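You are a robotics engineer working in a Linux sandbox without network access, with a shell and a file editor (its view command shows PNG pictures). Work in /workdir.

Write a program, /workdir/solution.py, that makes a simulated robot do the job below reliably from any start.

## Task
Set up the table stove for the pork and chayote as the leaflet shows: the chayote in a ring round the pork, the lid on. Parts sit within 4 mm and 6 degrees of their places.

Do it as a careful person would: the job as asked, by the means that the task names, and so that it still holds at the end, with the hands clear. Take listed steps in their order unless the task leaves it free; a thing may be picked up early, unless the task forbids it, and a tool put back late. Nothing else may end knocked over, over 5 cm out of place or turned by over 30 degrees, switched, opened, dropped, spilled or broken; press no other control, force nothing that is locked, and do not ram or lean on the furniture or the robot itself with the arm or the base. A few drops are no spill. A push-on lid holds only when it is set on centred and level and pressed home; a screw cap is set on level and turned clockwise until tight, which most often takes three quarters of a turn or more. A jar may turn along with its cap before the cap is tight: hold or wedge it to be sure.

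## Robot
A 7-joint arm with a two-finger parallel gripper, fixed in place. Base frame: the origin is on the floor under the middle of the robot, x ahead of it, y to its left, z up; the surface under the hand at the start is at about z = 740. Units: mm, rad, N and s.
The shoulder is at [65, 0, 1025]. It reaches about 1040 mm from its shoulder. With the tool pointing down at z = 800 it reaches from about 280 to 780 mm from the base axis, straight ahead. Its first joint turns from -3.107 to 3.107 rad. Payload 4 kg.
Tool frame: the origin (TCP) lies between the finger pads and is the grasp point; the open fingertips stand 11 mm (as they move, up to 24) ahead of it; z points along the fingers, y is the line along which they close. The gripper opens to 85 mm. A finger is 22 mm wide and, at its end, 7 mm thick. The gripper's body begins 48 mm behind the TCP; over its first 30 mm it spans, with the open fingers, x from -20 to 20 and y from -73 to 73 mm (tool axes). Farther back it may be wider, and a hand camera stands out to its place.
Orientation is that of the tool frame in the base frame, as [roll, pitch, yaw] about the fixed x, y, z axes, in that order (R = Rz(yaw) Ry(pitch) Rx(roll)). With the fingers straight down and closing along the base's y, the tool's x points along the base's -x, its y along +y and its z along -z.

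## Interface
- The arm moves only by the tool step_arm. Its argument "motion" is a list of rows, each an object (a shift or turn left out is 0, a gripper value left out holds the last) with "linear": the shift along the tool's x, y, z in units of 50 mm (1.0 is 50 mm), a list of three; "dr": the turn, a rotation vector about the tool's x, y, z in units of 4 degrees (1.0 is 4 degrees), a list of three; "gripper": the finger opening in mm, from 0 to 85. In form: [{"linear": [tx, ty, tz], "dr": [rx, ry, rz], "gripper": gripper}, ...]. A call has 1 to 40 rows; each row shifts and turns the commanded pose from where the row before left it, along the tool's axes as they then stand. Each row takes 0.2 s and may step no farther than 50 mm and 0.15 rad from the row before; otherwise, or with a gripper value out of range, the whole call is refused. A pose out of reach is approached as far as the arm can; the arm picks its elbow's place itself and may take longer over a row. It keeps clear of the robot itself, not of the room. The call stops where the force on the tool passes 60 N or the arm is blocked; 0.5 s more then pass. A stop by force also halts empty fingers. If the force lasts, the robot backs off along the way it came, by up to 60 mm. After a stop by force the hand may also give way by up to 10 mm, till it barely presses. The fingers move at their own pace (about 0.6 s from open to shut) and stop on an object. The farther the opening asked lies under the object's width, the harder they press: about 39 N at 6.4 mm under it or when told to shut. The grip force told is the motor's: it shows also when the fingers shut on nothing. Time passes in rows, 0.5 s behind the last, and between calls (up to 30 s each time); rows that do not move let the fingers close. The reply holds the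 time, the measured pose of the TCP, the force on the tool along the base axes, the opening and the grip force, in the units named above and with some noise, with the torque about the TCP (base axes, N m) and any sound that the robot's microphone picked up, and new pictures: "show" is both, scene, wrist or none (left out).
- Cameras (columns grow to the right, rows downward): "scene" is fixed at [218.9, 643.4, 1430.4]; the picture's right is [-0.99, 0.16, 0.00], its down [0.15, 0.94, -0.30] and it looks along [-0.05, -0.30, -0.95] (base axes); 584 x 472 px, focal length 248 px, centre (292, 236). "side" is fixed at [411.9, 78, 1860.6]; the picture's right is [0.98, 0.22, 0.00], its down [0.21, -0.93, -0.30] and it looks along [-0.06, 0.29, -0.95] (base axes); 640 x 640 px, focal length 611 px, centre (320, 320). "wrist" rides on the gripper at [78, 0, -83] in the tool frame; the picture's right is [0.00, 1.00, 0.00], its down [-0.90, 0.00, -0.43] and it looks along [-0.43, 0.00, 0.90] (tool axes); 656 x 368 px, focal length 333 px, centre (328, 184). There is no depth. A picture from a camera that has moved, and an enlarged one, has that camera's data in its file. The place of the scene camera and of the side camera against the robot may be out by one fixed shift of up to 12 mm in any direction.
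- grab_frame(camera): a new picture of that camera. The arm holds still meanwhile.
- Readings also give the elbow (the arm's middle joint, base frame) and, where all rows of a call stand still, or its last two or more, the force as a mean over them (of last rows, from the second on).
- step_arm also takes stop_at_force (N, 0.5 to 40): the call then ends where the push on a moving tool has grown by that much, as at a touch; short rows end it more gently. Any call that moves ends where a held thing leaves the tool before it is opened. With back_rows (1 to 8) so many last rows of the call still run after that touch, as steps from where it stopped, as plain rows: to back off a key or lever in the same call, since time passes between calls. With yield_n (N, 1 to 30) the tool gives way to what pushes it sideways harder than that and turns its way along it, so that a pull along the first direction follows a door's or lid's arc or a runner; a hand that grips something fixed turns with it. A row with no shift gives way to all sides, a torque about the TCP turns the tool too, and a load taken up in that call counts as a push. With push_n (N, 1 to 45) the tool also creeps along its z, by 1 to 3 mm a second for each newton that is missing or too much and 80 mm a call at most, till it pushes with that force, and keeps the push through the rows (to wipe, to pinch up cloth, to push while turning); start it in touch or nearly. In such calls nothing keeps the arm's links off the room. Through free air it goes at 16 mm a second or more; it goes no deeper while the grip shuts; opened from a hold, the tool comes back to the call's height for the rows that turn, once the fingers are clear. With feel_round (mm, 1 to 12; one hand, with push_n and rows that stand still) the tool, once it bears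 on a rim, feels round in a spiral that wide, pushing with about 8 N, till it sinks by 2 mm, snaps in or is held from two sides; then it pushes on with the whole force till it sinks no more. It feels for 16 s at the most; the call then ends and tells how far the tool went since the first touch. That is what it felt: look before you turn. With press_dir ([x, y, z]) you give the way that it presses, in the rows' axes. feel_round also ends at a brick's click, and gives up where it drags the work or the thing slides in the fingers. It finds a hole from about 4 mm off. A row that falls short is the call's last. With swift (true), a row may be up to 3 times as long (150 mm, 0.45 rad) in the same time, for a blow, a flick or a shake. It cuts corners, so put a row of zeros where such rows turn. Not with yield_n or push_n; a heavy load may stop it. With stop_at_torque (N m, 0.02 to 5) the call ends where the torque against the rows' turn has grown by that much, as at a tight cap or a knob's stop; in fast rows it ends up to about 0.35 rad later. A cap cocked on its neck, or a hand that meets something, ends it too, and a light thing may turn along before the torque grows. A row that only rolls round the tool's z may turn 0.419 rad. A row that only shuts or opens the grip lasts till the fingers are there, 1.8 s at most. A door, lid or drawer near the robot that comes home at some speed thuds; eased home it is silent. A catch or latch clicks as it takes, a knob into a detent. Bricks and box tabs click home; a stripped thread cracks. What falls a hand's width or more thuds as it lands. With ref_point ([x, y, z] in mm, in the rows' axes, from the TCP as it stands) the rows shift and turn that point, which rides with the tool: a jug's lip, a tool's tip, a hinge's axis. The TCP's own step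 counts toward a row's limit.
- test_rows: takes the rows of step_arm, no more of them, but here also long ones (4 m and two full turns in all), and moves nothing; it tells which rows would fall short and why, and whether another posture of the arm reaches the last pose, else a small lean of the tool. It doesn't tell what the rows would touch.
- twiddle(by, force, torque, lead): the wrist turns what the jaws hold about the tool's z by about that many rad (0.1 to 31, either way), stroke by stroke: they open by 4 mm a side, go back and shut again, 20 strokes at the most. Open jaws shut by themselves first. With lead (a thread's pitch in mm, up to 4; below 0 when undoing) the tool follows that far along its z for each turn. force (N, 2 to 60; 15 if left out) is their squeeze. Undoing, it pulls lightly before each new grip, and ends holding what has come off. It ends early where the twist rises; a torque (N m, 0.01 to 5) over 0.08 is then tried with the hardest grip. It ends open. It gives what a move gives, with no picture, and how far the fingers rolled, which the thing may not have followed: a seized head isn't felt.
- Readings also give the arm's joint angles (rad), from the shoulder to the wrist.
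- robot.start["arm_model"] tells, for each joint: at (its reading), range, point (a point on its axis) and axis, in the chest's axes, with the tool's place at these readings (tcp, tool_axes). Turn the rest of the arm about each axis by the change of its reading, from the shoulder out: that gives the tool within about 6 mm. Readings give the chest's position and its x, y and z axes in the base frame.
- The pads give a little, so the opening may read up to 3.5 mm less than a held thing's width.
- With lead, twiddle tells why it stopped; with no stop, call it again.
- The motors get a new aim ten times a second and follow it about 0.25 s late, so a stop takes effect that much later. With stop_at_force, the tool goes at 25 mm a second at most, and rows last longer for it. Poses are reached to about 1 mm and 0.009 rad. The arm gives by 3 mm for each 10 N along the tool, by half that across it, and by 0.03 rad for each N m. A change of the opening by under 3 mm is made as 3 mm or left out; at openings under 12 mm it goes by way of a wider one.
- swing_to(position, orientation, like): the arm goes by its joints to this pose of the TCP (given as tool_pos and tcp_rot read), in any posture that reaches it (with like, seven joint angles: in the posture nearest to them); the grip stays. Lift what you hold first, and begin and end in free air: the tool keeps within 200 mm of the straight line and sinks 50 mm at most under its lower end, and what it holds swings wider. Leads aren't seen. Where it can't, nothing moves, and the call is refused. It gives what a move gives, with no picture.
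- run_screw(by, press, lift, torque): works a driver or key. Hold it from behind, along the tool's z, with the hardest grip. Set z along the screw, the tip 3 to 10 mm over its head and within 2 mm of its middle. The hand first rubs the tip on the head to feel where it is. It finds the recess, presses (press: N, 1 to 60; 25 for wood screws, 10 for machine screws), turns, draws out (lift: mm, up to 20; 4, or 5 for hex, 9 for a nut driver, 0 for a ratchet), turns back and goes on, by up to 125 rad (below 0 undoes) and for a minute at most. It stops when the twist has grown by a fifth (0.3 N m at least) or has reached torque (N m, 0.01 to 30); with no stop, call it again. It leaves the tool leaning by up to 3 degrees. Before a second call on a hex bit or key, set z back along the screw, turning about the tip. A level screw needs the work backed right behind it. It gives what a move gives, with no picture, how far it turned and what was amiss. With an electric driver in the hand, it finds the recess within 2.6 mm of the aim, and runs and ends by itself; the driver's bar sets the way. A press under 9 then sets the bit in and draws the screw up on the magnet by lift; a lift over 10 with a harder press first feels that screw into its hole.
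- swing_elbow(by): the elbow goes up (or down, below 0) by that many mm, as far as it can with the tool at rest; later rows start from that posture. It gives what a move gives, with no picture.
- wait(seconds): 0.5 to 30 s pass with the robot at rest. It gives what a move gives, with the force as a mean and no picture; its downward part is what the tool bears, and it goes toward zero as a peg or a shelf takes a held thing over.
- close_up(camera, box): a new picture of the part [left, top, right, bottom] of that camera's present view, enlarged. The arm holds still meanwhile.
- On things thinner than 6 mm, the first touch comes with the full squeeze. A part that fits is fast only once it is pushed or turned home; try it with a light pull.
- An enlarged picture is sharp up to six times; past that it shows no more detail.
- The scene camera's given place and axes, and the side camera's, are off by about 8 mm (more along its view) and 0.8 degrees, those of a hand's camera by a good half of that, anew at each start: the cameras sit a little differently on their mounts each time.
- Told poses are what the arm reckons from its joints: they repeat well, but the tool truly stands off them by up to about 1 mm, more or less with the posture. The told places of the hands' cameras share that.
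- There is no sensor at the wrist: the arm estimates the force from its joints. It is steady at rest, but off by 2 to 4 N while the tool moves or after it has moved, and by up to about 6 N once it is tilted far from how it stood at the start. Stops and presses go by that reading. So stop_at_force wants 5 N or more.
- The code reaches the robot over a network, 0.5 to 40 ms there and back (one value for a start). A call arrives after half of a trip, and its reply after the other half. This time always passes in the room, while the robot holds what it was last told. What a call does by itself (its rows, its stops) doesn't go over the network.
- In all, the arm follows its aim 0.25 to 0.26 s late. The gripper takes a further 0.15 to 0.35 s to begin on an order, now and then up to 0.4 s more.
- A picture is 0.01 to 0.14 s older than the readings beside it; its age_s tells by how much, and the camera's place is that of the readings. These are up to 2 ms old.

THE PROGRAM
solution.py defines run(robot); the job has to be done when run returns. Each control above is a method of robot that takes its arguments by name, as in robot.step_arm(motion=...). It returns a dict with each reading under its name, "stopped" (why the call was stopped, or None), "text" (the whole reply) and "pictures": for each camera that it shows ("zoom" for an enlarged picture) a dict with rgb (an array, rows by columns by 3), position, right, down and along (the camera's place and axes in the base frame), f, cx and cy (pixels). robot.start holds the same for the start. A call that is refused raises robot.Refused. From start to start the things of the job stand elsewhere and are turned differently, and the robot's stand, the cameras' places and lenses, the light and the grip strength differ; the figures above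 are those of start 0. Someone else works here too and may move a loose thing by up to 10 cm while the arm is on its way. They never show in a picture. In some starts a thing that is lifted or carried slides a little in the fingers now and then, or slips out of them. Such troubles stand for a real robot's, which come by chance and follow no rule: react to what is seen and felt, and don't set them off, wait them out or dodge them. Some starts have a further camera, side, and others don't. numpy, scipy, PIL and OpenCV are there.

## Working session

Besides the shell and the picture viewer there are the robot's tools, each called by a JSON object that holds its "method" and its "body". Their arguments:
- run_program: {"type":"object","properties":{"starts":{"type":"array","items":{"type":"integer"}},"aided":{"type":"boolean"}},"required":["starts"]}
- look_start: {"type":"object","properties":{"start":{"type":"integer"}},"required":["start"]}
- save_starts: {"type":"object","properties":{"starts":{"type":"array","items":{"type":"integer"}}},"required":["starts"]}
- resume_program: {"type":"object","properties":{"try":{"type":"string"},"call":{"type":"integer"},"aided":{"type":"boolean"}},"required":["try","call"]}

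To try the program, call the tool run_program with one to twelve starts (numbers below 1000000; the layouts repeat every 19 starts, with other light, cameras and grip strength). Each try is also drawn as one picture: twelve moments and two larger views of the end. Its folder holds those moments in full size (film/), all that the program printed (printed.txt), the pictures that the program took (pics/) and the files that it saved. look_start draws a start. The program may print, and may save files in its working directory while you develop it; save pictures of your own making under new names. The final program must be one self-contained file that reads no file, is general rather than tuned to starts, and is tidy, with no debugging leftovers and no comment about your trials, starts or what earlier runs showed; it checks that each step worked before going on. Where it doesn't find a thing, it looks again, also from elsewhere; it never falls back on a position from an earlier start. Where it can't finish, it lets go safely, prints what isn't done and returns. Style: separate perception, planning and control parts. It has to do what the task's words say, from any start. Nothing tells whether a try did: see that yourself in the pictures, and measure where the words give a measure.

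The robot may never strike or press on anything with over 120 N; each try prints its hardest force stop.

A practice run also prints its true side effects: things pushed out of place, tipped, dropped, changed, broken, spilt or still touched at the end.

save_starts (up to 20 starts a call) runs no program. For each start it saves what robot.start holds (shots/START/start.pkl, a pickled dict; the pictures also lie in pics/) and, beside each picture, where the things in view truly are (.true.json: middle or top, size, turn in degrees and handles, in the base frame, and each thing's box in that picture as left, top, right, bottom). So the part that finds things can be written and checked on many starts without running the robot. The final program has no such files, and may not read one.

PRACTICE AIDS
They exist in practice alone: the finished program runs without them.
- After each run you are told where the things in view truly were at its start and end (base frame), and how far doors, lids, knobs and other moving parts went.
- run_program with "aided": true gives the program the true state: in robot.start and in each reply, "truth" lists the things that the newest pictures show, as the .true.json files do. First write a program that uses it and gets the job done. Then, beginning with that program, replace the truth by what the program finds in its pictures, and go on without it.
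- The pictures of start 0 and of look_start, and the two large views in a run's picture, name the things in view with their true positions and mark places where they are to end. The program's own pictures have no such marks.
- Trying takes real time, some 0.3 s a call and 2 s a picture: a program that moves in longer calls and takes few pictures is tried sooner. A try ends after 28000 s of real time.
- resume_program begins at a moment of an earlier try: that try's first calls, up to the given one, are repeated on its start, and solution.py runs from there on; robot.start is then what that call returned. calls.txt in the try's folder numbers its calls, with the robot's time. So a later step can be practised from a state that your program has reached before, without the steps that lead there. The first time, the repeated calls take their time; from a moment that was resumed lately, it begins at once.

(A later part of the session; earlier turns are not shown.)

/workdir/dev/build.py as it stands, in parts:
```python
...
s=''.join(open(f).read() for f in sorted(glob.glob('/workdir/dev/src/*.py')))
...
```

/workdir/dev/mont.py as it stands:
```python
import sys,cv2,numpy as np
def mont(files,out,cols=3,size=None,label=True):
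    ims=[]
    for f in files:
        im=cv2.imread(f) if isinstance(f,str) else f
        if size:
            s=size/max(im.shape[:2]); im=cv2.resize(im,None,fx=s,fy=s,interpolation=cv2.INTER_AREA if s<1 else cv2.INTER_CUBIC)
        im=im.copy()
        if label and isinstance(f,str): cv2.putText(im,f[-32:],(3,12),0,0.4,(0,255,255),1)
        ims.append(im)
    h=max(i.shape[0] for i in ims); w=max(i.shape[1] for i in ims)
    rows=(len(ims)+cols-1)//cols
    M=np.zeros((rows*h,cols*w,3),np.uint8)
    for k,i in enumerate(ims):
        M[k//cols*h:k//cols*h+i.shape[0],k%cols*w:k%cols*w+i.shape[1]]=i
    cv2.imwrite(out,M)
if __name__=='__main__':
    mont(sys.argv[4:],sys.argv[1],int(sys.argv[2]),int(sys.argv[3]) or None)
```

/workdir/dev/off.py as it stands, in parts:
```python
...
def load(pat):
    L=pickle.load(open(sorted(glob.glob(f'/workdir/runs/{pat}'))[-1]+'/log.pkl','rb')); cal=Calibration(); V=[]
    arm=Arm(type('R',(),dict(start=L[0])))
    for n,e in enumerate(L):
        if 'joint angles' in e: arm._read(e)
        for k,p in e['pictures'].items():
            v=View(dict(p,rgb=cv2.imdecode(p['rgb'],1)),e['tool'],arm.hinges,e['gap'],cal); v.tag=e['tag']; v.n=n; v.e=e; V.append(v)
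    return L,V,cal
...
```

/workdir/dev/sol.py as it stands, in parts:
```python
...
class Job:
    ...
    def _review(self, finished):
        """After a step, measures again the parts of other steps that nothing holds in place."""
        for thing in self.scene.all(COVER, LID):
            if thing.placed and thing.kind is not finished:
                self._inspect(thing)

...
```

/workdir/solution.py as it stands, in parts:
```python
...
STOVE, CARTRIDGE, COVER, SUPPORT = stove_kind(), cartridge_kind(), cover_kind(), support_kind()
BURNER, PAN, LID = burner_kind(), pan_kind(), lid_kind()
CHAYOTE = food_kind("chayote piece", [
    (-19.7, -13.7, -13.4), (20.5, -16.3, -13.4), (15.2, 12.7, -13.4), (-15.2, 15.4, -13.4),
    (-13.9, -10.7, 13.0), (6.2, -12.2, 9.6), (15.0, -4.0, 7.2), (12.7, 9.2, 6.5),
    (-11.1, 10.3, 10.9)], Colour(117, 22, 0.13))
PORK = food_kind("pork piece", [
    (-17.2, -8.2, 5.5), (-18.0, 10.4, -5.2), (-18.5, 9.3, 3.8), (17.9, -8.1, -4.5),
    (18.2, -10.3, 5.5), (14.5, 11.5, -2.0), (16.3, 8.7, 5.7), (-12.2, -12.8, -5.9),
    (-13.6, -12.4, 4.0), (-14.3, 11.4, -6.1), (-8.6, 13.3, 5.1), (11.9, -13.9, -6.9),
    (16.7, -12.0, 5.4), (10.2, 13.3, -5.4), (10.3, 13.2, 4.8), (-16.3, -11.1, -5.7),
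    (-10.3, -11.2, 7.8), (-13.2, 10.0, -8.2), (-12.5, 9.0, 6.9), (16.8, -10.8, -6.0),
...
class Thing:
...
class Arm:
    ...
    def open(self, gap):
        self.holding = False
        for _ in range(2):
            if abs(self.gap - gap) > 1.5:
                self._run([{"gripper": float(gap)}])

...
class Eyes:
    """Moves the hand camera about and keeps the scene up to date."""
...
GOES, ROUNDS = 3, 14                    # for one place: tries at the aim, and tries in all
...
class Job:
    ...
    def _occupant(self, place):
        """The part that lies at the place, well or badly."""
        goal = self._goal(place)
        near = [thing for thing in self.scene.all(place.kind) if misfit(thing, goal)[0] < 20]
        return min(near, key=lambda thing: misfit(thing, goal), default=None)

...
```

```bash
cd /workdir/dev; cat src/5_control.py; cat logwrap.py trace.py build.py
```

```text
# ======================================================================================
# Control
# ======================================================================================

class Blocked(Exception):
    """The arm did not get where it was sent."""


class Slipped(Exception):
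    """The held part left the fingers."""


class Moved(Exception):
    """The part is no longer where it was measured."""


class Unfinished(Exception):
    """The job cannot go on."""


class Arm:
    """Moves the tool; its pose is the told one, corrected for the joints' zeros."""

    def __init__(self, robot):
        self.robot, self.calibration = robot, Calibration()
        self.holding = False
        self._read(robot.start)

    def _read(self, reply):
        axes = Rotation.from_euler("xyz", reply["tcp_rot"]).as_matrix()
        self.told = frame(axes, reply["tool_pos"])
        self.gap, self.squeeze = reply["finger_gap"], reply["gripper_force"]
        self.joints, self.elbow = np.degrees(reply["joint angles"]), np.array(reply["elbow"])
        self.stopped = reply["stopped"] or ""

    @property
    def hinges(self):
        """The axes of all joints but the first and the last."""
        model, hinges = self.robot.start["arm_model"], []
        link = shift(*self.robot.start["chest position"])
        for point, axis, angle in zip(np.array(model["point"]), np.array(model["axis"]),
                                      self.joints - np.degrees(model["at"])):
            hinges.append((apply(link, point), link[:3, :3] @ axis))
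            link = link @ shift(*point) @ turn(*angle * axis) @ shift(*-point)
        return np.array(hinges[1:-1])

    @property
    def pose(self):
        return nudged(self.told, levers(self.told, self.hinges) @ self.calibration.zeros)

    def _aim(self, goal):
        """The told pose at which the tool is about at the goal."""
        error = self.told @ inv(self.pose)
        return frame((error @ goal)[:3, :3], (goal + self.told - self.pose)[:3, 3])

    def _rows(self, aims, pace):
        rows, here, twist = [], self.told, self.joints[6]
        for aim in aims:
            for pose in way(here, aim, pace, min(8.0, pace / 5), twist):
                step = step_between(here, pose)
                rows.append({"linear": list(step[:3] / 50), "dr": list(step[3:] / 4)})
                here, twist = pose, twist + wrapped(wrist_twist(pose) - twist)
            rows.append({"linear": [0, 0, 0]})
        return rows

    def _check_arrival(self, aim):
        if np.greater(apart(self.told, aim), (4, 2.5)).any():
            raise Blocked(self.stopped or "the arm fell short of a pose")

    def _run(self, rows, **options):
        for first in range(0, len(rows), 40):
            self._read(self.robot.step_arm(motion=rows[first:first + 40], **options))
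            if self.holding and ("left the tool" in self.stopped or not self.feels_part()):
                self.holding = False
                raise Slipped
            if self.stopped:
                return

    def feels_part(self):
        return self.gap > 1.2 and self.squeeze > 1.0

    def is_at(self, goal, distance=4.0):
        off, angle = apart(self.pose, goal)
        return off < distance and angle < 2.5

    def move(self, *goals, pace=45.0):
        """Through free air; the pace is the length of a row."""
        aims = [self._aim(goal) for goal in goals]
        self._run(self._rows(aims, pace))
        self._check_arrival(aims[-1])

    def travel(self, goal):
        """High over everything, by way of the joints where the straight way falls short.

        It ends with the elbow up, and leaning away from the scene camera's mast if that is near.
        """
        mast_side = np.sign(self.robot.start["pictures"]["scene"]["position"][1])
        bearing = heading(wrist(goal))
        swivel = 22 * mast_side if bearing * mast_side > 65 else 0
        try:
            self.move(goal)
        except Blocked:
            self.swing(goal, swivel)
        aside = apply(turn(z=-bearing), self.elbow - SHOULDER)[1]
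        wound_up = abs(self.joints[0]) > 140 or abs(self.joints[2]) > (125 if swivel else 70)
        if wound_up or abs(aside + 3 * swivel) > 150 or (swivel and aside * mast_side > -20):
            self.swing(goal, swivel)

    def swing(self, goal, swivel=0.0):
        aim = self._aim(goal)
        angles = Rotation.from_matrix(aim[:3, :3]).as_euler("xyz")
        with suppress(self.robot.Refused):
            self._read(self.robot.swing_to(position=list(aim[:3, 3]), orientation=list(angles),
                                           like=list(np.radians(posture(aim, swivel)))))
        self._check_arrival(aim)

    def creep(self, goal, force=7.0, pace=4.0, touch_zone=0.0):
        """Slowly, till there or in touch; tells whether it got there.

        The force reading is rough, so a stop counts only within the zone before the goal where a
        touch is due, or if a second go gains no ground.
        """
        for _ in range(6):
            before = apart(self.pose, goal)[0]
            self._run(self._rows([self._aim(goal)], pace), stop_at_force=force)
            if not self.stopped or self.is_at(goal, 1.0):
                return self.is_at(goal)
            if not touch_zone < apart(self.pose, goal)[0] < before - 1.0:
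                break
        return False

    def close(self, gap):
        self._run([{"gripper": float(gap)}])
        if self.gap > gap + 1 and self.squeeze < 3:
            self._run([{"linear": [0, 0, 0]}] * 3)
        self.holding = self.feels_part()

    def open(self, gap):
        self.holding = False
        for _ in range(2):
            if abs(self.gap - gap) > 1.5:
                self._run([{"gripper": float(gap)}])

    def view(self, window=None):
        """The hand camera's view, or an enlarged window of it."""
        if window is None:
            picture = self.robot.grab_frame(camera="wrist")["pictures"]["wrist"]
        else:
            picture = self.robot.close_up(camera="wrist", box=window)["pictures"]["zoom"]
        return View(picture, self.told, self.hinges, self.gap, self.calibration)


class Eyes:
    """Moves the hand camera about and keeps the scene up to date."""
    CLOSE_VIEWS = ((0, 28), (-30, 0), (0, -28))
    WIDE_VIEWS = ((5, 16), (-22, 0), (5, -16))
    TURNED_VIEWS = ((-25, 10, 150), (0, 22, 90), (12, 0, 0),
                    (-25, 0, 0), (0, -22, -90), (-25, -10, -150))
    SIDESTEPS = ((0, 1), (-15, 1), (-25, 0.5), (15, 1), (15, 0.5), (20, 0))

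    def __init__(self, arm, scene):
        self.arm, self.scene, self.calibration = arm, scene, arm.calibration
        self.album = None       # all views of a survey, while it lasts

    def snap(self, target=None, radius=None):
        """A view from where the hand is, enlarged round the target if there is one."""
        window = None
        if radius is not None:
            whole = self.arm.robot.start["pictures"]["wrist"]
            size = np.array(np.shape(whole["rgb"])[1::-1])
            local = apply(inv(self.arm.pose @ CAMERA), target)
            half = size / 2 * np.clip(2 * radius * whole["f"] / local[2] / size[1], 1 / 6, 1)
            middle = np.clip(local[:2] / local[2] * whole["f"] + size / 2, half, size - half)
            window = [int(edge) for edge in (*middle - half, *middle + half)]
        return self.arm.view(window)

    def snap_ahead(self, thing):
        """A view of a part at the fingers."""
        return self.snap(thing.origin, 45 if thing.kind.soft else None)

    def views(self, target, slants, radius=None, height=OVERHEAD):
        """Views from those of the slants that the arm gets to, else one from where it is."""
        poses = [viewpoint(target, *slant, height=height) for slant in slants]
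        poses = [pose for pose in poses if pose is not None]
        if poses and apart(self.arm.pose, poses[-1]) < apart(self.arm.pose, poses[0]):
            poses.reverse()
        views = []
        for pose in poses:
            with suppress(Blocked):
                self.arm.travel(pose)
            if np.less(apart(self.arm.pose, pose), (70, 15)).all():
                views.append(self.snap(target, radius))
        if self.album is not None:
            self.album += views
        return views or [self.snap()]

    def close_views(self, target, radius, others):
        """Three views, each shifted a little where something would hide the target."""
        def hidden(slant):
            tool = viewpoint(target, *slant)
            if tool is None:
                return np.inf
            eye, spots = (tool @ CAMERA)[:3, 3], target + circle(18, 0, sides=8)
            return sum(thing.hides(spots, eye).sum() for thing in others if not thing.kind.soft)

        slants = [min(((beyond + more, left * share) for more, share in self.SIDESTEPS), key=hidden)
                  for beyond, left in self.CLOSE_VIEWS]
        return self.views(target, slants, radius, max(OVERHEAD, target[2] + 1.6 * radius))

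    def sweep(self, offset=0.0):
        """Views of all that the arm can reach."""
        places = [(620, a) for a in range(-50, 101, 25)] + [(370, a) for a in range(85, -56, -35)]
        views = []
        for radius, angle in places:
            target = apply(upright(*SHOULDER[:2], TABLE, angle + offset), (radius, 0, 0))
            views += self.views(target, [(-10 if radius > 500 else 5, 0)], height=TABLE + 400)
        return views

    def survey(self):
        """Finds the stove and the parts round it, and calibrates the camera on them."""
        for offset in (0, 12, 6):
            self.album = []
            views = self.sweep(offset)
            self.calibration.balance(views)
            if self._find_stove(views):
                break
        else:
            raise Unfinished("the stove was not found")
        scene = self.scene
        kinds = [PAN, COVER, LID, SUPPORT, CARTRIDGE, BURNER]
        for kinds in (kinds, kinds + [CHAYOTE, PORK]):
            for kind in filter(scene.lacks, kinds):
                self._discover(kind, views, scene.stove.origin, 750, [scene.table + BOARD])
            calibrate(scene.things, self.album, (4, 2.5, 1.5, 1, 0.8))
        for kind in filter(scene.lacks, kinds):
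            self.search(kind)
        self.album = None

    def _find_stove(self, views):
        pose, _ = best_fit(STOVE, rough_poses(STOVE, views, SHOULDER, 900, TABLE), views, [])
        if pose is None:
            return False
        stove = Thing(STOVE, pose, placed=True)
        views = self.views(apply(pose, (-20, 0, 70)), self.TURNED_VIEWS)
        for _ in range(2):
            pose, _ = best_fit(STOVE, stove.alternatives, views, [])
            if pose is None:
                return False
            stove.pose = upright(*pose[:2, 3], TABLE, heading(pose[:, 0]))
            calibrate([stove], self.album, FAR + NEAR)
        if fit(STOVE, stove.pose, views)[1] < 0.7:
            self.calibration.adjust(-self.calibration.deviation)
            return False
        self.scene.things.append(stove)
        return True

    def _discover(self, kind, views, middle, radius, floors):
        """Adds the missing parts of a kind that wide views show."""
        if not kind.soft:
            pose = find_part(kind, views, middle, radius, floors, self.scene.things)
            if pose is not None:
                self.scene.things.append(Thing(kind, pose))
            return
        tried = []
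        for floor in floors:
            for spot in food_spots(kind, views, middle, radius, floor):
                known = tried + [piece.origin for piece in self.scene.all(kind)]
                if (self.scene.lacks(kind) and self.scene.could_lie_at(spot)
                        and all(norm(spot[:2] - other[:2]) > 22 for other in known)):
                    tried.append(spot)
                    self.inspect_food(spot)

    def search(self, kind, near=None):
        """Looks for missing parts: where one was last, then everywhere."""
        floors = self.scene.table + np.array([BOARD, 80, 117] + [165] * (kind is LID))
        if near is not None:
            target = np.r_[near[:2], self.scene.table + 40]
            views = self.views(target, self.WIDE_VIEWS, height=TABLE + (320 if kind.soft else 400))
            self._discover(kind, views, target, 330, floors)
        if self.scene.lacks(kind):
            self._discover(kind, self.sweep(12), self.scene.stove.origin, 750, floors)

    def inspect(self, thing):
        """Measures a part closely; forgets it, and returns False, if it is not there."""
        if thing.kind.soft:
            self.inspect_food(thing.origin)
            return thing in self.scene.things
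        others = self.scene.others(thing)
        for _ in range(3):
            middle = thing.middle
            radius = max(norm(thing.corners - middle, axis=1).max() + 20, 100 * thing.placed)
            views = self.close_views(middle, radius, others)
            if thing.placed and not self._stands(self.scene.stove, views):
                self.inspect_stove()
            pose = measure_part(thing, views, others)
            if pose is None:
                break
            thing.update(pose)
            if norm(thing.middle - middle) < 25:
                return True
        self.scene.things.remove(thing)
        return False

    def _sure_shift(self, base, pose):
        """How far a new fit of the stove or the pan lies from the last, less the noise."""
        covers = self.scene.all(PAN, LID) if base.kind is STOVE else self.scene.all(LID)
        distance, angle = apart(pose, base.pose)
        return max(distance, 1.6 * angle) - (3.5 if any(c.placed for c in covers) else 1.5)

    def _stands(self, base, views):
        """Whether the views show the stove or the pan still where it was."""
        others = self.scene.others(base)
        pose, share = fit(base.kind, base.pose, views, (5, 3) + NEAR, others, SLIDE)
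        return share > 0.7 * base.kind.fair_fit and self._sure_shift(base, pose) < 1

    def inspect_food(self, middle, radius=60):
        """Measures all food round a point, afresh where a piece has moved."""
        scene = self.scene
        views = self.close_views(middle, radius + 20, scene.things)
        for piece in scene.all(CHAYOTE, PORK):
            if norm(piece.origin[:2] - middle[:2]) < radius:
                pose = measure_food(piece, views, scene.others(piece))
                if pose is None:
                    scene.things.remove(piece)
                else:
                    piece.update(pose)
        for kind in (CHAYOTE, PORK):
            for spot in food_spots(kind, views, middle, 2 * radius, middle[2] - 12):
                if (scene.lacks(kind) and norm(spot[:2] - middle[:2]) < radius
                        and all(piece.distance(spot) > 4 for piece in scene.all(kind))):
                    pose, share = find_food(kind, views, spot, scene.things)
                    if share > kind.fair_fit:
                        scene.things.append(Thing(kind, pose))
        return views

    def inspect_dish(self):
        """Measures the food in the pan, and the pan too if it has moved."""
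        views = self.inspect_food(self.scene.hob + (0, 0, 12), 95)
        for pan in self.scene.all(PAN):
            if not self._stands(pan, views):
                self.inspect(pan)

    def inspect_stove(self):
        """Measures the stove again; if it has moved, what is on it has moved along."""
        stove, aboard = self.scene.stove, [thing for thing in self.scene.things if thing.placed]
        views = self.views(stove.origin + (0, 0, 60), self.TURNED_VIEWS, height=TABLE + 360)
        best, best_share = None, 0.8 * STOVE.fair_fit
        for guess in [stove.pose] + rough_poses(STOVE, views, stove.origin, 300, self.scene.table):
            moved = guess @ inv(stove.pose)
            load = [Thing(thing.kind, moved @ thing.pose) for thing in aboard if thing is not stove]
            guess = upright(*guess[:2, 3], self.scene.table, heading(guess[:, 0]))
            pose, share = fit(STOVE, guess, views, FAR + NEAR, load, SLIDE)
            if share > best_share and apart(pose, stove.pose)[1] < 45:
                best, best_share = pose, share
        if best is None:
            raise Unfinished("the stove was not found again")
        if self._sure_shift(stove, best) > 0:
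            moved = best @ inv(stove.pose)
            for thing in aboard:
                thing.pose = moved @ thing.pose


class Hand:
    """Carries out a planned transfer, checking each stage."""

    def __init__(self, arm, eyes, scene):
        self.arm, self.eyes, self.scene = arm, eyes, scene

    def transfer(self, plan):
        """Tells whether the part was set down at the goal; if not, it is back where it lay."""
        thing, source = plan.thing, plan.thing.pose
        thing.failed_grasps.append(plan.grasp)
        self._pick(plan)
        take, hold = self.arm.pose, inv(self.arm.pose) @ source
        lifted = corridor(take, plan.retreat)[0]
        with suppress(Blocked):
            self.arm.move(lifted, threshold(self.scene, thing, take, plan.retreat), pace=12)
            self._carry(thing, hold, plan.put, APPROACH)
            if self._place(plan, hold):
                thing.failed_grasps.clear()
                return True

        self._carry(thing, hold, take, plan.retreat)
        self.arm.creep(lifted)
        self.arm.creep(take)
        thing.pose = source
        self._release(plan.grasp, plan.retreat)
        return False

    def _pick(self, plan):
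        arm, thing, grasp = self.arm, plan.thing, plan.grasp
        before = plan.take @ shift(z=-plan.retreat)
        arm.travel(raised(before, OVERHEAD))
        arm.open(grasp.opening)
        arm.move(before, plan.take @ shift(z=-APPROACH), pace=30)
        self._confirm(thing, grasp)
        if not arm.creep(plan.take) and not arm.is_at(plan.take, 1.5):
            raise Blocked("the fingers met something")
        self._confirm(thing, grasp)
        arm.close(grasp.closing)
        if not arm.holding or abs(arm.gap - grasp.width) > 5:
            arm.open(grasp.opening)
            raise Blocked("the fingers missed the part")

    def _confirm(self, thing, grasp):
        """Checks that the spot to be gripped is where it was measured."""
        view = self.eyes.snap_ahead(thing)
        seen = glimpse(thing, view, self.scene.others(thing))
        if seen is None:
            raise Moved
        drift = (apply(seen, grasp.spot) - apply(thing.pose, grasp.spot)) @ view.camera[:3, :3]
        if norm(drift * (1, 1, 0.3)) > 2 + len(thing.failed_grasps):
            raise Moved

    def _place(self, plan, hold):
        """Looks how the part sits in the hand, and sets it down accordingly."""
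        thing = plan.thing
        thing.pose = self.arm.pose @ hold
        seen = glimpse(thing, self.eyes.snap_ahead(thing), self.scene.others(thing))
        if seen is None:
            return False
        hold = settled_hold(thing.kind, plan.grasp, hold, inv(self.arm.pose) @ seen)
        put = plan_put(self.scene, thing, hold, plan.grasp, plan.goals, plan.put)
        if put is None or not self._set_down(thing, put):
            return False
        thing.pose = self.arm.pose @ hold
        self._release(plan.grasp, APPROACH)
        return True

    def _carry(self, thing, hold, put, way_in):
        above = threshold(self.scene, thing, put, way_in)
        self.arm.move(*carrying_way(self.scene, thing, hold, self.arm.pose, above), pace=25)

    def _set_down(self, thing, put):
        """Food goes down to its height; a rigid part till it sits, feeling about if it catches."""
        arm = self.arm
        arm.creep(corridor(put, APPROACH)[0])
        if thing.kind.soft:
            return arm.creep(put) or arm.is_at(put, 3.0)
        overshoot = 2 if thing.kind is PAN else 7       # the pan would tip rather than push back
        for offset in np.vstack([(0, 0, 0), circle(1.5, 0, sides=5), circle(3, 0, sides=8)]):
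            spot = shift(*offset) @ put
            if offset.any():
                arm.move(shift(z=4) @ arm.pose, raised(spot, arm.pose[2, 3] + 4), pace=4)
            touched = not arm.creep(shift(z=-overshoot) @ spot, force=8, pace=2.5,
                                    touch_zone=overshoot + 1.2)
            height = arm.pose[2, 3] - put[2, 3]
            if height < 2.8:
                return touched or height > -4.5
        return False

    def _release(self, grasp, retreat):
        self.arm.open(grasp.release)
        self.withdraw(retreat)

    def withdraw(self, retreat=APPROACH):
        """Backs out along the fingers, then up."""
        arm = self.arm
        if arm.pose[2, 3] < OVERHEAD - 10:
            with suppress(Blocked):
                arm.move(arm.pose @ shift(z=-retreat), pace=12)
            with suppress(Blocked):
                arm.move(raised(arm.pose, OVERHEAD), pace=35)

    def let_go(self):
        """Lowers what is held till it touches something, opens and backs out."""
        arm = self.arm
        if arm.holding:
            with suppress(Slipped):
                arm.creep(shift(z=TABLE + 25 - arm.pose[2, 3]) @ arm.pose, force=6)
            arm.open(min(85, arm.gap + 10))
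        self.withdraw()


# ---- dev logging
import pickle, time, sys, io, traceback
LOG=[]; TAG=['start']; TRUTH=[None]
class Spy:
    def __init__(s,r): s._r=r; s.Refused=r.Refused; s.start=r.start; s.last=r.start; s._log('start',{},r.start)
    def _log(s,n,kw,o):
        if 'tool_pos' in o: s.last=o
        if o.get('truth'): TRUTH[0]=o['truth']
        e={k:v for k,v in o.items() if k!='pictures'}; e['tag']=TAG[0]; e['call']=n
        e['kw']={k:(len(v) if k=='motion' else v) for k,v in kw.items()}
        e['tool']=frame(Rotation.from_euler('xyz',s.last['tcp_rot']).as_matrix(),s.last['tool_pos']); e['gap']=s.last['finger_gap']
        e['pictures']={k:dict(v,rgb=cv2.imencode('.png',v['rgb'])[1]) for k,v in (o.get('pictures') or {}).items() if k in('wrist','zoom')}
        LOG.append(e)
    def __getattr__(s,n):
        def f(**kw):
            try: o=getattr(s._r,n)(**kw)
            except s.Refused as e: print('REFUSED',n,e); raise
            s._log(n,kw,o); return o
        return f
def logged(fn):
    def run(robot):
        out=sys.stdout; sys.stdout=open('dev.txt','w',buffering=1)
        try: fn(Spy(robot))
        except Exception: print(traceback.format_exc()); raise
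        finally: pickle.dump(LOG,open('log.pkl','wb')); sys.stdout.close(); sys.stdout=out
    return run
# ---- dev trace
np.set_printoptions(suppress=True,precision=1,linewidth=200)
KN={'table stove':(STOVE,(0,-7,44)),'gas cartridge':(CARTRIDGE,(0,0,0)),'cartridge cover':(COVER,(0,0,32)),'stove pan support':(SUPPORT,(0,0,21)),'brass burner head':(BURNER,(0,0,8)),'small deep pan':(PAN,(0,-67.5,31)),'raw chayote piece':(CHAYOTE,(0,0,0)),'pork collar piece':(PORK,(0,0,0))}
GAUGE=[np.eye(4)]
def gauge(ts):
    a=[]
    for t in ts:
        for u in LOG[0].get('truth') or []:
            if u['name'] in KN and KN[u['name']][0] is t.kind:
                p=apply(t.pose,KN[u['name']][1])
                if norm(p-u['centre'])<10: a.append(heading(u['centre']-SHOULDER)-heading(p-SHOULDER))
    a=np.median(a) if a else 0; GAUGE[0]=shift(*SHOULDER)@turn(z=a)@shift(*-SHOULDER); return round(a,2)
def terr(kind,pose):
    pose=GAUGE[0]@pose
    truth=TRUTH[0] or []
    c=[(norm(apply(pose,KN[t['name']][1])-t['centre']),i) for i,t in enumerate(truth) if t['name'] in KN and KN[t['name']][0] is kind]
    if not c: return ''
    t=truth[min(c)[1]]; d=apply(pose,KN[t['name']][1])-t['centre']; p=kind.period
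    return 'ERR %s yaw %.1f tilt %.0f/%d'%(d.round(1),(heading(pose[:,0])-t['yaw']+p/2)%p-p/2,tilt(pose),t['tilt'])
def ps(p): return 'None' if p is None else '%s y%.1f t%.1f'%(p[:3,3].round(1),heading(p[:,0]),tilt(p))
def say(*a): print('#%d'%(len(LOG)-1),*a)
LAST={}; JOB=[None]
def hook(owner,name,after=None,before=None,tag=False):
    f=owner[name] if isinstance(owner,dict) else getattr(owner,name)
    def g(*a,**k):
        old=TAG[0]
        if tag: TAG[0]=name
        if before: before(*a,**k)
        t0=time.process_time()
        try: r=f(*a,**k)
        except Exception as e:
            if tag: say('!!',name,'raised',repr(e),LOG[-1].get('stopped'),LOG[-1].get('finger_gap'),LOG[-1].get('gripper_force'))
            raise
        finally: TAG[0]=old
        LAST['cpu']=time.process_time()-t0
        if after: after(r,*a,**k)
        return r
    if isinstance(owner,dict): owner[name]=g
    else: setattr(owner,name,g)
def keep(): LOG[-1]['scene']=[(t.kind.name,t.pose,t.placed) for t in JOB[0].scene.things]; LOG[-1]['cal']=(JOB[0].eyes.calibration.seat,JOB[0].eyes.calibration.gains,JOB[0].eyes.calibration.zeros); LOG[-1]['spots']=list(JOB[0].scene.level_spots)
G=globals()
hook(G,'fit',lambda r,*a,**k:LAST.update(share=r[1],pose=r[0],fits=LAST.get('fits',[])[-9:]+[r]))
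hook(G,'levelled',lambda r,*a,**k:(LAST.update(share=r[1]),LAST.setdefault('shares',[]).append(int(100*r[1]))))
hook(G,'find_food',lambda r,kind,*a:(say('  find_food',kind.name,'%.2f'%r[1],ps(r[0]),terr(kind,r[0]) if r[0] is not None else ''),LAST.update(shares=LAST.pop('s0'))),lambda *a:LAST.update(s0=list(LAST.get('shares',[]))))
hook(G,'best_fit',lambda r,*a:LAST.update(best=r[1]))
hook(G,'find_part',lambda r,kind,*a:say('  find_part',kind.name,'%.2f'%LAST['best'],ps(r),terr(kind,r) if r is not None else ''))
hook(G,'plan_transfer',lambda r,sc,t,g:say('  NOPLAN',t.kind.name,ps(t.pose),len(g),'%.1fs'%LAST['cpu']) if r is None else None,lambda *a:keep())
hook(G,'plan_put',lambda r,sc,t,hold,g,goals,pl:say('  put change',None if r is None else step_between(pl,r),'hold',terr(t.kind,JOB[0].arm.pose@hold)))
hook(Job,'run',None,lambda j:JOB.__setitem__(0,j))
hook(Eyes,'_find_stove',lambda r,e,p:say('find_stove' if r else '!! find_stove','%.2f'%LAST['share']),tag=True)
hook(G,'calibrate',lambda r,ts,vs,re:say('calibrate',len(ts),gauge(ts),vs[0].calibration.deviation.round(2).tolist(),ps(ts[0].pose),terr(STOVE,ts[0].pose)))
hook(Eyes,'sweep',tag=True)
hook(Eyes,'_stands',lambda r,e,b,v:say('  stands' if r else '!! NOT standing',b.kind.name,'%.2f'%LAST['share'],step_between(b.pose,LAST['pose'])))
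hook(Eyes,'search',None,lambda e,k,near=None:(keep(),say('!! search',k.name,near)),tag=True)
hook(Eyes,'inspect_stove',lambda r,e:say('!! stove',ps(e.scene.stove.pose)),tag=True)
hook(Eyes,'inspect',lambda r,e,t:say(' inspect' if r else '!! inspect LOST',t.kind.name,LAST['shares'],ps(t.pose),terr(t.kind,t.pose)),lambda *a:(keep(),LAST.update(shares=[])),tag=True)
hook(Eyes,'inspect_food',None,lambda *a:(keep(),LAST.update(shares=[])),tag=True)
hook(G,'glimpse',lambda r,t,v,o:say('!! glimpse none') if r is None else say('  glance',t.kind.name[:7],'%.2f'%[s for p,s in LAST['fits'] if p is r][0],step_between(t.pose,r)),lambda *a:(keep(),LAST.update(fits=[])))
hook(Arm,'close',lambda r,a,g:say('  close %.1f ->'%g,a.gap,a.squeeze))
hook(Hand,'_set_down',lambda r,h,t,put:say('  set_down' if r else '!! set_down FAILED',h.arm.pose[:3,3]-put[:3,3],h.arm.gap,h.arm.squeeze,LOG[-1]['ft_force']))
hook(Hand,'transfer',lambda r,h,p:None if r else say('!! put back'),lambda h,p:say('TRANSFER',p.thing.kind.name,'cost %.1f/%.1f w %.1f open %.0f lean %.0f/%.0f reach %.0f/%.0f'%(p.cost,p.grasp.cost,p.grasp.width,p.grasp.opening,180-tilt(p.take),180-tilt(p.put),norm(wrist(p.take)),norm(wrist(p.put))),p.grasp.pose[:3,3],p.retreat),tag=True)
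def _done(r,j,p,on):
    if not on: say('!! staged',r,p.thing.kind.name,ps(p.thing.pose))
    if r and on: say(' => misfit %.1f %.1f'%misfit(p.thing,p.goals[0][1]),(inv(p.goals[0][1])@p.thing.pose)[:3,3],terr(p.thing.kind,p.thing.pose),LAST['shares'],'' if p.thing in j.scene.things else '!! LOST')
hook(Job,'_execute',_done)
_run=run
@logged
def run(robot):
    _run(robot); j=JOB[0]; keep()
    say('END t',robot.last['t'],'cpu %.0f'%time.process_time(),'pics',sum(len(e['pictures']) for e in LOG))
"""build.py [dev files...]: concatenates src/* (+ dev wrappers) into solution.py"""
import sys,glob
s=''.join(open(f).read() for f in sorted(glob.glob('/workdir/dev/src/*.py')))
open('/workdir/dev/sol.py','w').write(s)
for f in sys.argv[1:]: s+='\n\n'+open('/workdir/dev/'+f).read()
open('/workdir/solution.py','w').write(s)
```

```bash
cd /workdir; ls runs | tail -40; ls runs/024_start122 ; ls runs/024_start122/pics | head; tail -5 runs/024_start122/calls.txt; tail -20 runs/024_start122/dev.txt; cat dev/off.py; cat dev/probe.py; cat dev/rep.py
```

```text
021_start106
021_start107
021_start108
021_start109
021_start110
021_start111
021_start112
021_start113
021_start114
021_start116
021_start119
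022_start116
023_start120
023_start121
023_start122
023_start123
023_start128
023_start129
023_start130
023_start134
023_start135
023_start136
023_start137
023_start138
024_start122
024_start129
024_start136
025_start129
026_start129
027_start129
028_start129
029_start129
030_start129
031_start129
032_start129
033_start129
034_start129
035_start129
036_start129
037_start129
calls.txt
dev.txt
film
film.png
log.pkl
pics
printed.txt
solution.py
000_scene.json
000_scene.png
000_side.json
000_side.png
000_wrist.json
000_wrist.png
004_wrist.json
004_wrist.png
006_wrist.json
006_wrist.png
623 1221.5 s close_up
624 1223.9 s step_arm
625 1223.9 s close_up
626 1226.6 s step_arm
627 1226.6 s close_up
#583   glance pork pi 0.91 [ 0.1  0.   0.6 -0.1 -0.2  0.2]
#584   close 31.5 -> 34.4 6.6
#587   glance pork pi 0.86 [-0.1  0.3  0.8 -0.9  0.  -0.4]
#587   put change [-0.1 -0.  -0.6 -0.1  0.1 -0.3] hold ERR [ -7.  -46.7  52.5] yaw -122.0 tilt 0/0
#589   set_down [ 0.  -0.6  0.4] 34.4 6.2 [-1.6, -0.6, -1.4]
#598   stands pan 0.69 [-0.3 -0.5  0.  -0.   0.  -0.1]
#598  => misfit 0.4 0.3 [-0.3 -0.3  0.2] ERR [ 36.2 -29.7  -0.6] yaw 120.3 tilt 0/0 [77, 90, 88, 89, 86, 89, 92, 88, 86, 88, 88] 
#605  inspect lid [89] [623.1 351.1 749.4] y-6.1 t0.0 
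#605 TRANSFER lid cost 3.9/1.5 w 35.5 open 55 lean 12/12 reach 601/672 [-3.7 -3.1 60.1] 55.0
#609   glance lid 0.89 [ 0.   0.   0.5  0.  -0.1 -0. ]
#611   glance lid 0.86 [-0.1  0.1  0.6 -0.1  0.1  0. ]
#612   close 0.0 -> 35.5 23.1
#615   glance lid 0.80 [-0.4  1.   0.4 -0.1  0.1  0. ]
#615   put change [-0.6  0.1  0.6  0.3 -0.3  0.3] hold 
#618   set_down [0.  0.7 0.8] 35.5 23.5 [-1.8, 0.3, -1.9]
#627   stands stove 0.59 [ 0.1 -0.   0.   0.  -0.  -0.1]
#627  inspect lid [79] [395.8 607.1 907.9] y20.6 t0.0 
#627  => misfit 0.6 0.0 [-0.4 -0.5  0.3]  [79] 
The stove is set up; each part was measured in its place.
#627 END t 1226.6 cpu 185 pics 218
"""offline helpers"""
import glob,time,pickle
from sol import *
from mont import mont
np.set_printoptions(suppress=True,precision=1,linewidth=190)
KN={'table stove':(STOVE,(0,-7,44)),'gas cartridge':(CARTRIDGE,(0,0,0)),'cartridge cover':(COVER,(0,0,32)),'stove pan support':(SUPPORT,(0,0,21)),'brass burner head':(BURNER,(0,0,8)),'small deep pan':(PAN,(0,-67.5,31)),'raw chayote piece':(CHAYOTE,(0,0,0)),'pork collar piece':(PORK,(0,0,0))}
def terr(kind,pose,truth):
    c=[(norm(apply(pose,KN[t['name']][1])-t['centre']),i) for i,t in enumerate(truth) if t['name'] in KN and KN[t['name']][0] is kind]
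    if not c: return 'no truth'
    t=truth[min(c)[1]]; d=apply(pose,KN[t['name']][1])-t['centre']; p=kind.period
    return 'd=%s yaw %.1f tilt %.0f/%d'%(d.round(1),(heading(pose[:,0])-t['yaw']+p/2)%p-p/2,tilt(pose),t['tilt'])
def load(pat):
    L=pickle.load(open(sorted(glob.glob(f'/workdir/runs/{pat}'))[-1]+'/log.pkl','rb')); cal=Calibration(); V=[]
    arm=Arm(type('R',(),dict(start=L[0])))
    for n,e in enumerate(L):
        if 'joint angles' in e: arm._read(e)
        for k,p in e['pictures'].items():
            v=View(dict(p,rgb=cv2.imdecode(p['rgb'],1)),e['tool'],arm.hinges,e['gap'],cal); v.tag=e['tag']; v.n=n; v.e=e; V.append(v)
    return L,V,cal
def draw(v,items,crop=None):
    im=v.rgb[...,::-1].copy(); s=1; lo=np.zeros(2)
    if crop:
        u=v.project(apply(items[0][1],items[0][0].body.corners)); u=np.clip(u,0,v.size); lo=u.min(0)-15; s=crop/((u.max(0)+15-lo).max())
        im=cv2.warpAffine(im,np.array([[s,0,-lo[0]*s],[0,s,-lo[1]*s]]),(crop,crop),flags=cv2.INTER_CUBIC)
    for kind,pose in items:
        eye=apply(inv(pose),v.eye); P,_=kind.outline.facing(eye); P=P[~kind.body.hides(P,eye,-.6)]
        for p in (v.project(apply(pose,P))-lo)*s:
            if abs(p).max()<5000: cv2.circle(im,(int(round(p[0])),int(round(p[1]))),1 if crop else 0,(0,0,255),-1)
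    return im
KINDS={k.name:k for k in (STOVE,CARTRIDGE,COVER,SUPPORT,BURNER,PAN,LID,CHAYOTE,PORK)}
def scene_at(L,n,cal=None):
    while 'scene' not in L[n]: n-=1
    sc=Scene(); sc.things=[Thing(KINDS[k],p,pl) for k,p,pl in L[n]['scene']]; sc.level_spots=L[n]['spots']
    if cal is not None: cal.seat,cal.gains,cal.zeros=(*L[n]['cal'],np.zeros(5))[:3]
    return sc
def ps(p): return 'None' if p is None else '%s y%.1f t%.1f'%(p[:3,3].round(1),heading(p[:,0]),tilt(p))
def nearest(sc,kind,p): return min(sc.all(kind),key=lambda t:norm(t.origin[:len(p)]-p))
def run(robot):
    s = robot.start
    print(list(s), list(s.get("pictures") or {}))
    print(s["text"][-500:])
"""rep.py NNN : compact report with a true verdict where the log has truth"""
import sys,re
from off import *
for d in sorted(glob.glob('/workdir/runs/%s*'%sys.argv[1])):
    T=open(d+'/dev.txt').read().splitlines(); print('==',d.split('/')[-1]); kind=''; o=[]; last=''
    for l in T:
        l=re.sub(r' +',' ',l).replace('[ ','[').replace(' ]',']').replace(' piece','')
        if 'TRANSFER' in l: kind=l.split('TRANSFER ')[1].split(' cost')[0].split()[-1][:4]
        m=re.search(r'=> misfit (\S+) (\S+)',l)
        if m: o.append((kind+':' if kind!=last else '')+m[1]+'/'+m[2]); last=kind
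    print(' '.join(o))
    bad=[re.sub(r' +',' ',l)[:130] for l in T if re.search('!!|Trace|Error|END|Not done',l)]
    print('\n'.join(bad if len(bad)<17 else bad[:13]+['... %d more'%(len(bad)-15)]+bad[-2:]))
    L=pickle.load(open(d+'/log.pkl','rb')); tr=[e['truth'] for e in L if e.get('truth') and e['truth'][0]['name']=='table stove']
    if tr:
        tr=max(tr[-3:],key=len); P={}
        for t in tr:
            if t['name'] in KN: k,c=KN[t['name']]; P.setdefault(k,[]).append(upright(*t['centre'],t['yaw'])@shift(*-np.array(c)))
        o=[]
        for k,gs in STEPS:
            m=[min(misfit(Thing(k,p),P[STOVE][0]@g) for g in gs) for p in P.get(k,[])]
            if m: o.append('%s %.1f/%.0f'%(k.name.replace(' piece','')[-4:],*np.max(m,0)))
        print('   TRUE worst:',*o,'| reach events',sum('out of reach' in e['text'] for e in L))
```

```bash
cd /workdir/dev; cat > mkcont.py <<'E'
"""mkcont.py RUN CALL: writes cont.py, a dev wrapper that goes on from that moment with the logged scene"""
import sys,json
from off import *
run_,n=sys.argv[1],int(sys.argv[2])
L=pickle.load(open(f'/workdir/runs/{run_}/log.pkl','rb'))
while 'scene' not in L[n]: n-=1
e=L[n]; sj=json.load(open(f'/workdir/runs/{run_}/pics/000_scene.json'))
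S=dict(scene=[(k,p.tolist(),pl) for k,p,pl in e['scene']],cal=[c.tolist() for c in e['cal']],spots=[s.tolist() for s in e['spots']],f=L[0]['pictures']['wrist']['f'],mast=sj['position'],model=json.loads(json.dumps(L[0]['arm_model'],default=lambda a:a.tolist())))
open('cont.py','w').write('S_=%r\n'%S+'''
KINDS={k.name:k for k in (STOVE,CARTRIDGE,COVER,SUPPORT,BURNER,PAN,LID,CHAYOTE,PORK)}
def _survey(eyes):
    j=JOB[0]; st=eyes.arm.robot.start
    st['pictures']=dict(scene=dict(position=S_['mast']),wrist=dict(f=S_['f'],rgb=np.zeros((368,656,3))))
    st['arm_model']=S_['model']
    j.scene.things=[Thing(KINDS[k],np.array(p),pl) for k,p,pl in S_['scene']]; j.scene.level_spots=[np.array(s) for s in S_['spots']]
    c=eyes.calibration; c.seat,c.gains,c.zeros=map(np.array,S_['cal'])
    for p in j.places:
        if j._occupant(p): p.goes=GOES; p.rounds=1
    j._review(LID)
Eyes.survey=_survey
''')
E
python mkcont.py 024_start122 627 && python build.py logwrap.py trace.py cont.py; python -c "import ast;ast.parse(open('/workdir/solution.py').read())"
```

```text
(no output)
```

{"method": "resume_program", "body": {"try": "024_start122", "call": 627, "aided": true}}

```text
start 122: the program ran to its end; ended at 1243 s after 7 calls; force stops 0; side effects: none; picture: runs/038_start122/film.png
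truly, at the start (base frame, mm): table stove middle [430.0, 571.0, 784.0], turned -39.0 degrees; gas cartridge middle [210.0, 602.0, 773.0], turned -51.0 degrees; cartridge cover middle [620.0, 103.0, 782.0], turned -43.0 degrees; stove pan support middle [469.0, 220.0, 771.0], turned -43.0 degrees; brass burner head middle [810.0, 253.0, 758.0], turned 52.0 degrees; small deep pan middle [55.0, 814.0, 781.0], turned -45.0 degrees; raw chayote piece middle [217.0, 537.0, 764.0], turned 42.0 degrees; raw chayote piece middle [169.0, 494.0, 764.0], turned 50.0 degrees; raw chayote piece middle [249.0, 500.0, 764.0], turned 34.0 degrees; raw chayote piece middle [202.0, 457.0, 764.0], turned 42.0 degrees; raw chayote piece middle [282.0, 464.0, 764.0], turned 50.0 degrees; raw chayote piece middle [234.0, 421.0, 764.0], turned 34.0 degrees; raw chayote piece middle [314.0, 428.0, 764.0], turned 42.0 degrees; raw chayote piece middle [267.0, 385.0, 764.0], turned 49.0 degrees; pork collar piece middle [347.0, 391.0, 759.0], turned 34.0 degrees; pork collar piece middle [336.0, 304.0, 759.0], turned -98.0 degrees
truly, at the end (base frame, mm): table stove middle [430.0, 571.0, 784.0], turned -39.0 degrees; gas cartridge middle [509.0, 515.0, 785.0], turned 141.0 degrees; cartridge cover middle [508.0, 518.0, 806.0], turned -39.0 degrees; stove pan support middle [396.0, 609.0, 831.0], turned 51.0 degrees; brass burner head middle [396.0, 607.0, 828.0], turned 106.0 degrees; small deep pan middle [59.0, 799.0, 781.0], turned -45.0 degrees; raw chayote piece middle [343.0, 579.0, 834.0], turned -51.0 degrees; raw chayote piece middle [438.0, 649.0, 833.0], turned 143.0 degrees; raw chayote piece middle [377.0, 564.0, 829.0], turned -13.0 degrees; raw chayote piece middle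 [411.0, 659.0, 830.0], turned -44.0 degrees; raw chayote piece middle [335.0, 627.0, 836.0], turned -106.0 degrees; raw chayote piece middle [446.0, 593.0, 830.0], turned -141.0 degrees; raw chayote piece middle [447.0, 561.0, 836.0], turned 27.0 degrees; raw chayote piece middle [363.0, 653.0, 833.0], turned -136.0 degrees; pork collar piece middle [424.0, 633.0, 828.0], turned 144.0 degrees; pork collar piece middle [359.0, 607.0, 829.0], turned -85.0 degrees
```

```bash
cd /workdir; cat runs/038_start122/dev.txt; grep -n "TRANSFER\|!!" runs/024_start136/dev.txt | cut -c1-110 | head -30
```

```text
#7   stands stove 0.58 [ 0.6  0.5  0.  -0.   0.  -0.1]
#7  inspect cartridge cover [87] [507.4 517.9 774.4] y-38.8 t0.0 ERR [-0.6 -0.1  0.4] yaw 0.2 tilt 0/0
The stove is set up; each part was measured in its place.
#7 END t 1242.7 cpu 4 pics 4
24:#90 TRANSFER gas cartridge cost 4.1/0.3 w 66.6 open 85 lean 3/3 reach 479/533 [ 0.8 12.  14.8] 55.0
35:#118 TRANSFER cartridge cover cost 0.5/0.0 w 14.0 open 38 lean 4/0 reach 592/532 [19.   0.  77.2] 55.0
46:#147 TRANSFER pan support cost 0.1/0.0 w 5.8 open 28 lean 0/0 reach 295/513 [37.5 37.5 42.7] 55.0
57:#176 TRANSFER burner head cost 5.5/3.5 w 55.0 open 72 lean 6/12 reach 682/492 [-2.1  3.6 28. ] 55.0
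68:#204 TRANSFER pan cost 3.1/1.1 w 3.5 open 26 lean 9/9 reach 571/473 [ 49.7 -97.5  58.3] 55.0
79:#232 TRANSFER chayote piece cost 5.3/1.0 w 25.3 open 36 lean 5/11 reach 332/573 [-0.9  1.5 23.2] 55.0
89:#260 TRANSFER chayote piece cost 5.6/1.0 w 25.3 open 36 lean 5/11 reach 404/571 [-0.9  1.5 23.2] 55.0
99:#291 TRANSFER chayote piece cost 5.5/1.0 w 25.3 open 36 lean 5/11 reach 343/571 [-0.9  1.5 23.2] 55.0
109:#320 TRANSFER chayote piece cost 6.0/1.0 w 25.3 open 36 lean 5/11 reach 355/569 [-0.9  1.5 23.2] 55.0
119:#350 TRANSFER chayote piece cost 6.2/1.0 w 25.3 open 36 lean 5/11 reach 325/568 [-0.9  1.5 23.2] 55.0
129:#379 TRANSFER chayote piece cost 6.5/1.0 w 25.3 open 36 lean 5/11 reach 300/566 [-0.9  1.5 23.2] 55.0
139:#409 TRANSFER chayote piece cost 7.9/1.9 w 25.8 open 37 lean 9/15 reach 295/557 [-3.9  1.9 22.9] 55.0
149:#439 TRANSFER chayote piece cost 8.1/1.0 w 25.3 open 36 lean 5/14 reach 271/579 [-0.9  1.5 23.2] 55.0
159:#466 TRANSFER chayote piece cost 11.7/2.5 w 25.3 open 31 lean 5/14 reach 536/579 [-0.9  1.5 23.2] 55.0
169:#492 TRANSFER chayote piece cost 11.8/2.5 w 25.3 open 31 lean 5/14 reach 536/579 [-0.9  1.5 23.2] 55.0
179:#518 TRANSFER pork piece cost 2.2/0.0 w 35.8 open 47 lean 0/0 reach 313/591 [-0.3 -0.  18.3] 55.0
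189:#547 TRANSFER pork piece cost 6.5/2.0 w 35.7 open 47 lean 0/0 reach 256/564 [-0.3 -0.  24.3] 55.0
199:#575 TRANSFER pork piece cost 8.6/2.9 w 35.8 open 47 lean 15/12 reach 264/590 [-0.8  5.5 20.5] 55.0
209:#602 TRANSFER lid cost 0.0/0.0 w 35.5 open 55 lean 0/0 reach 536/597 [ 0.   0.  58.3] 55.0
```

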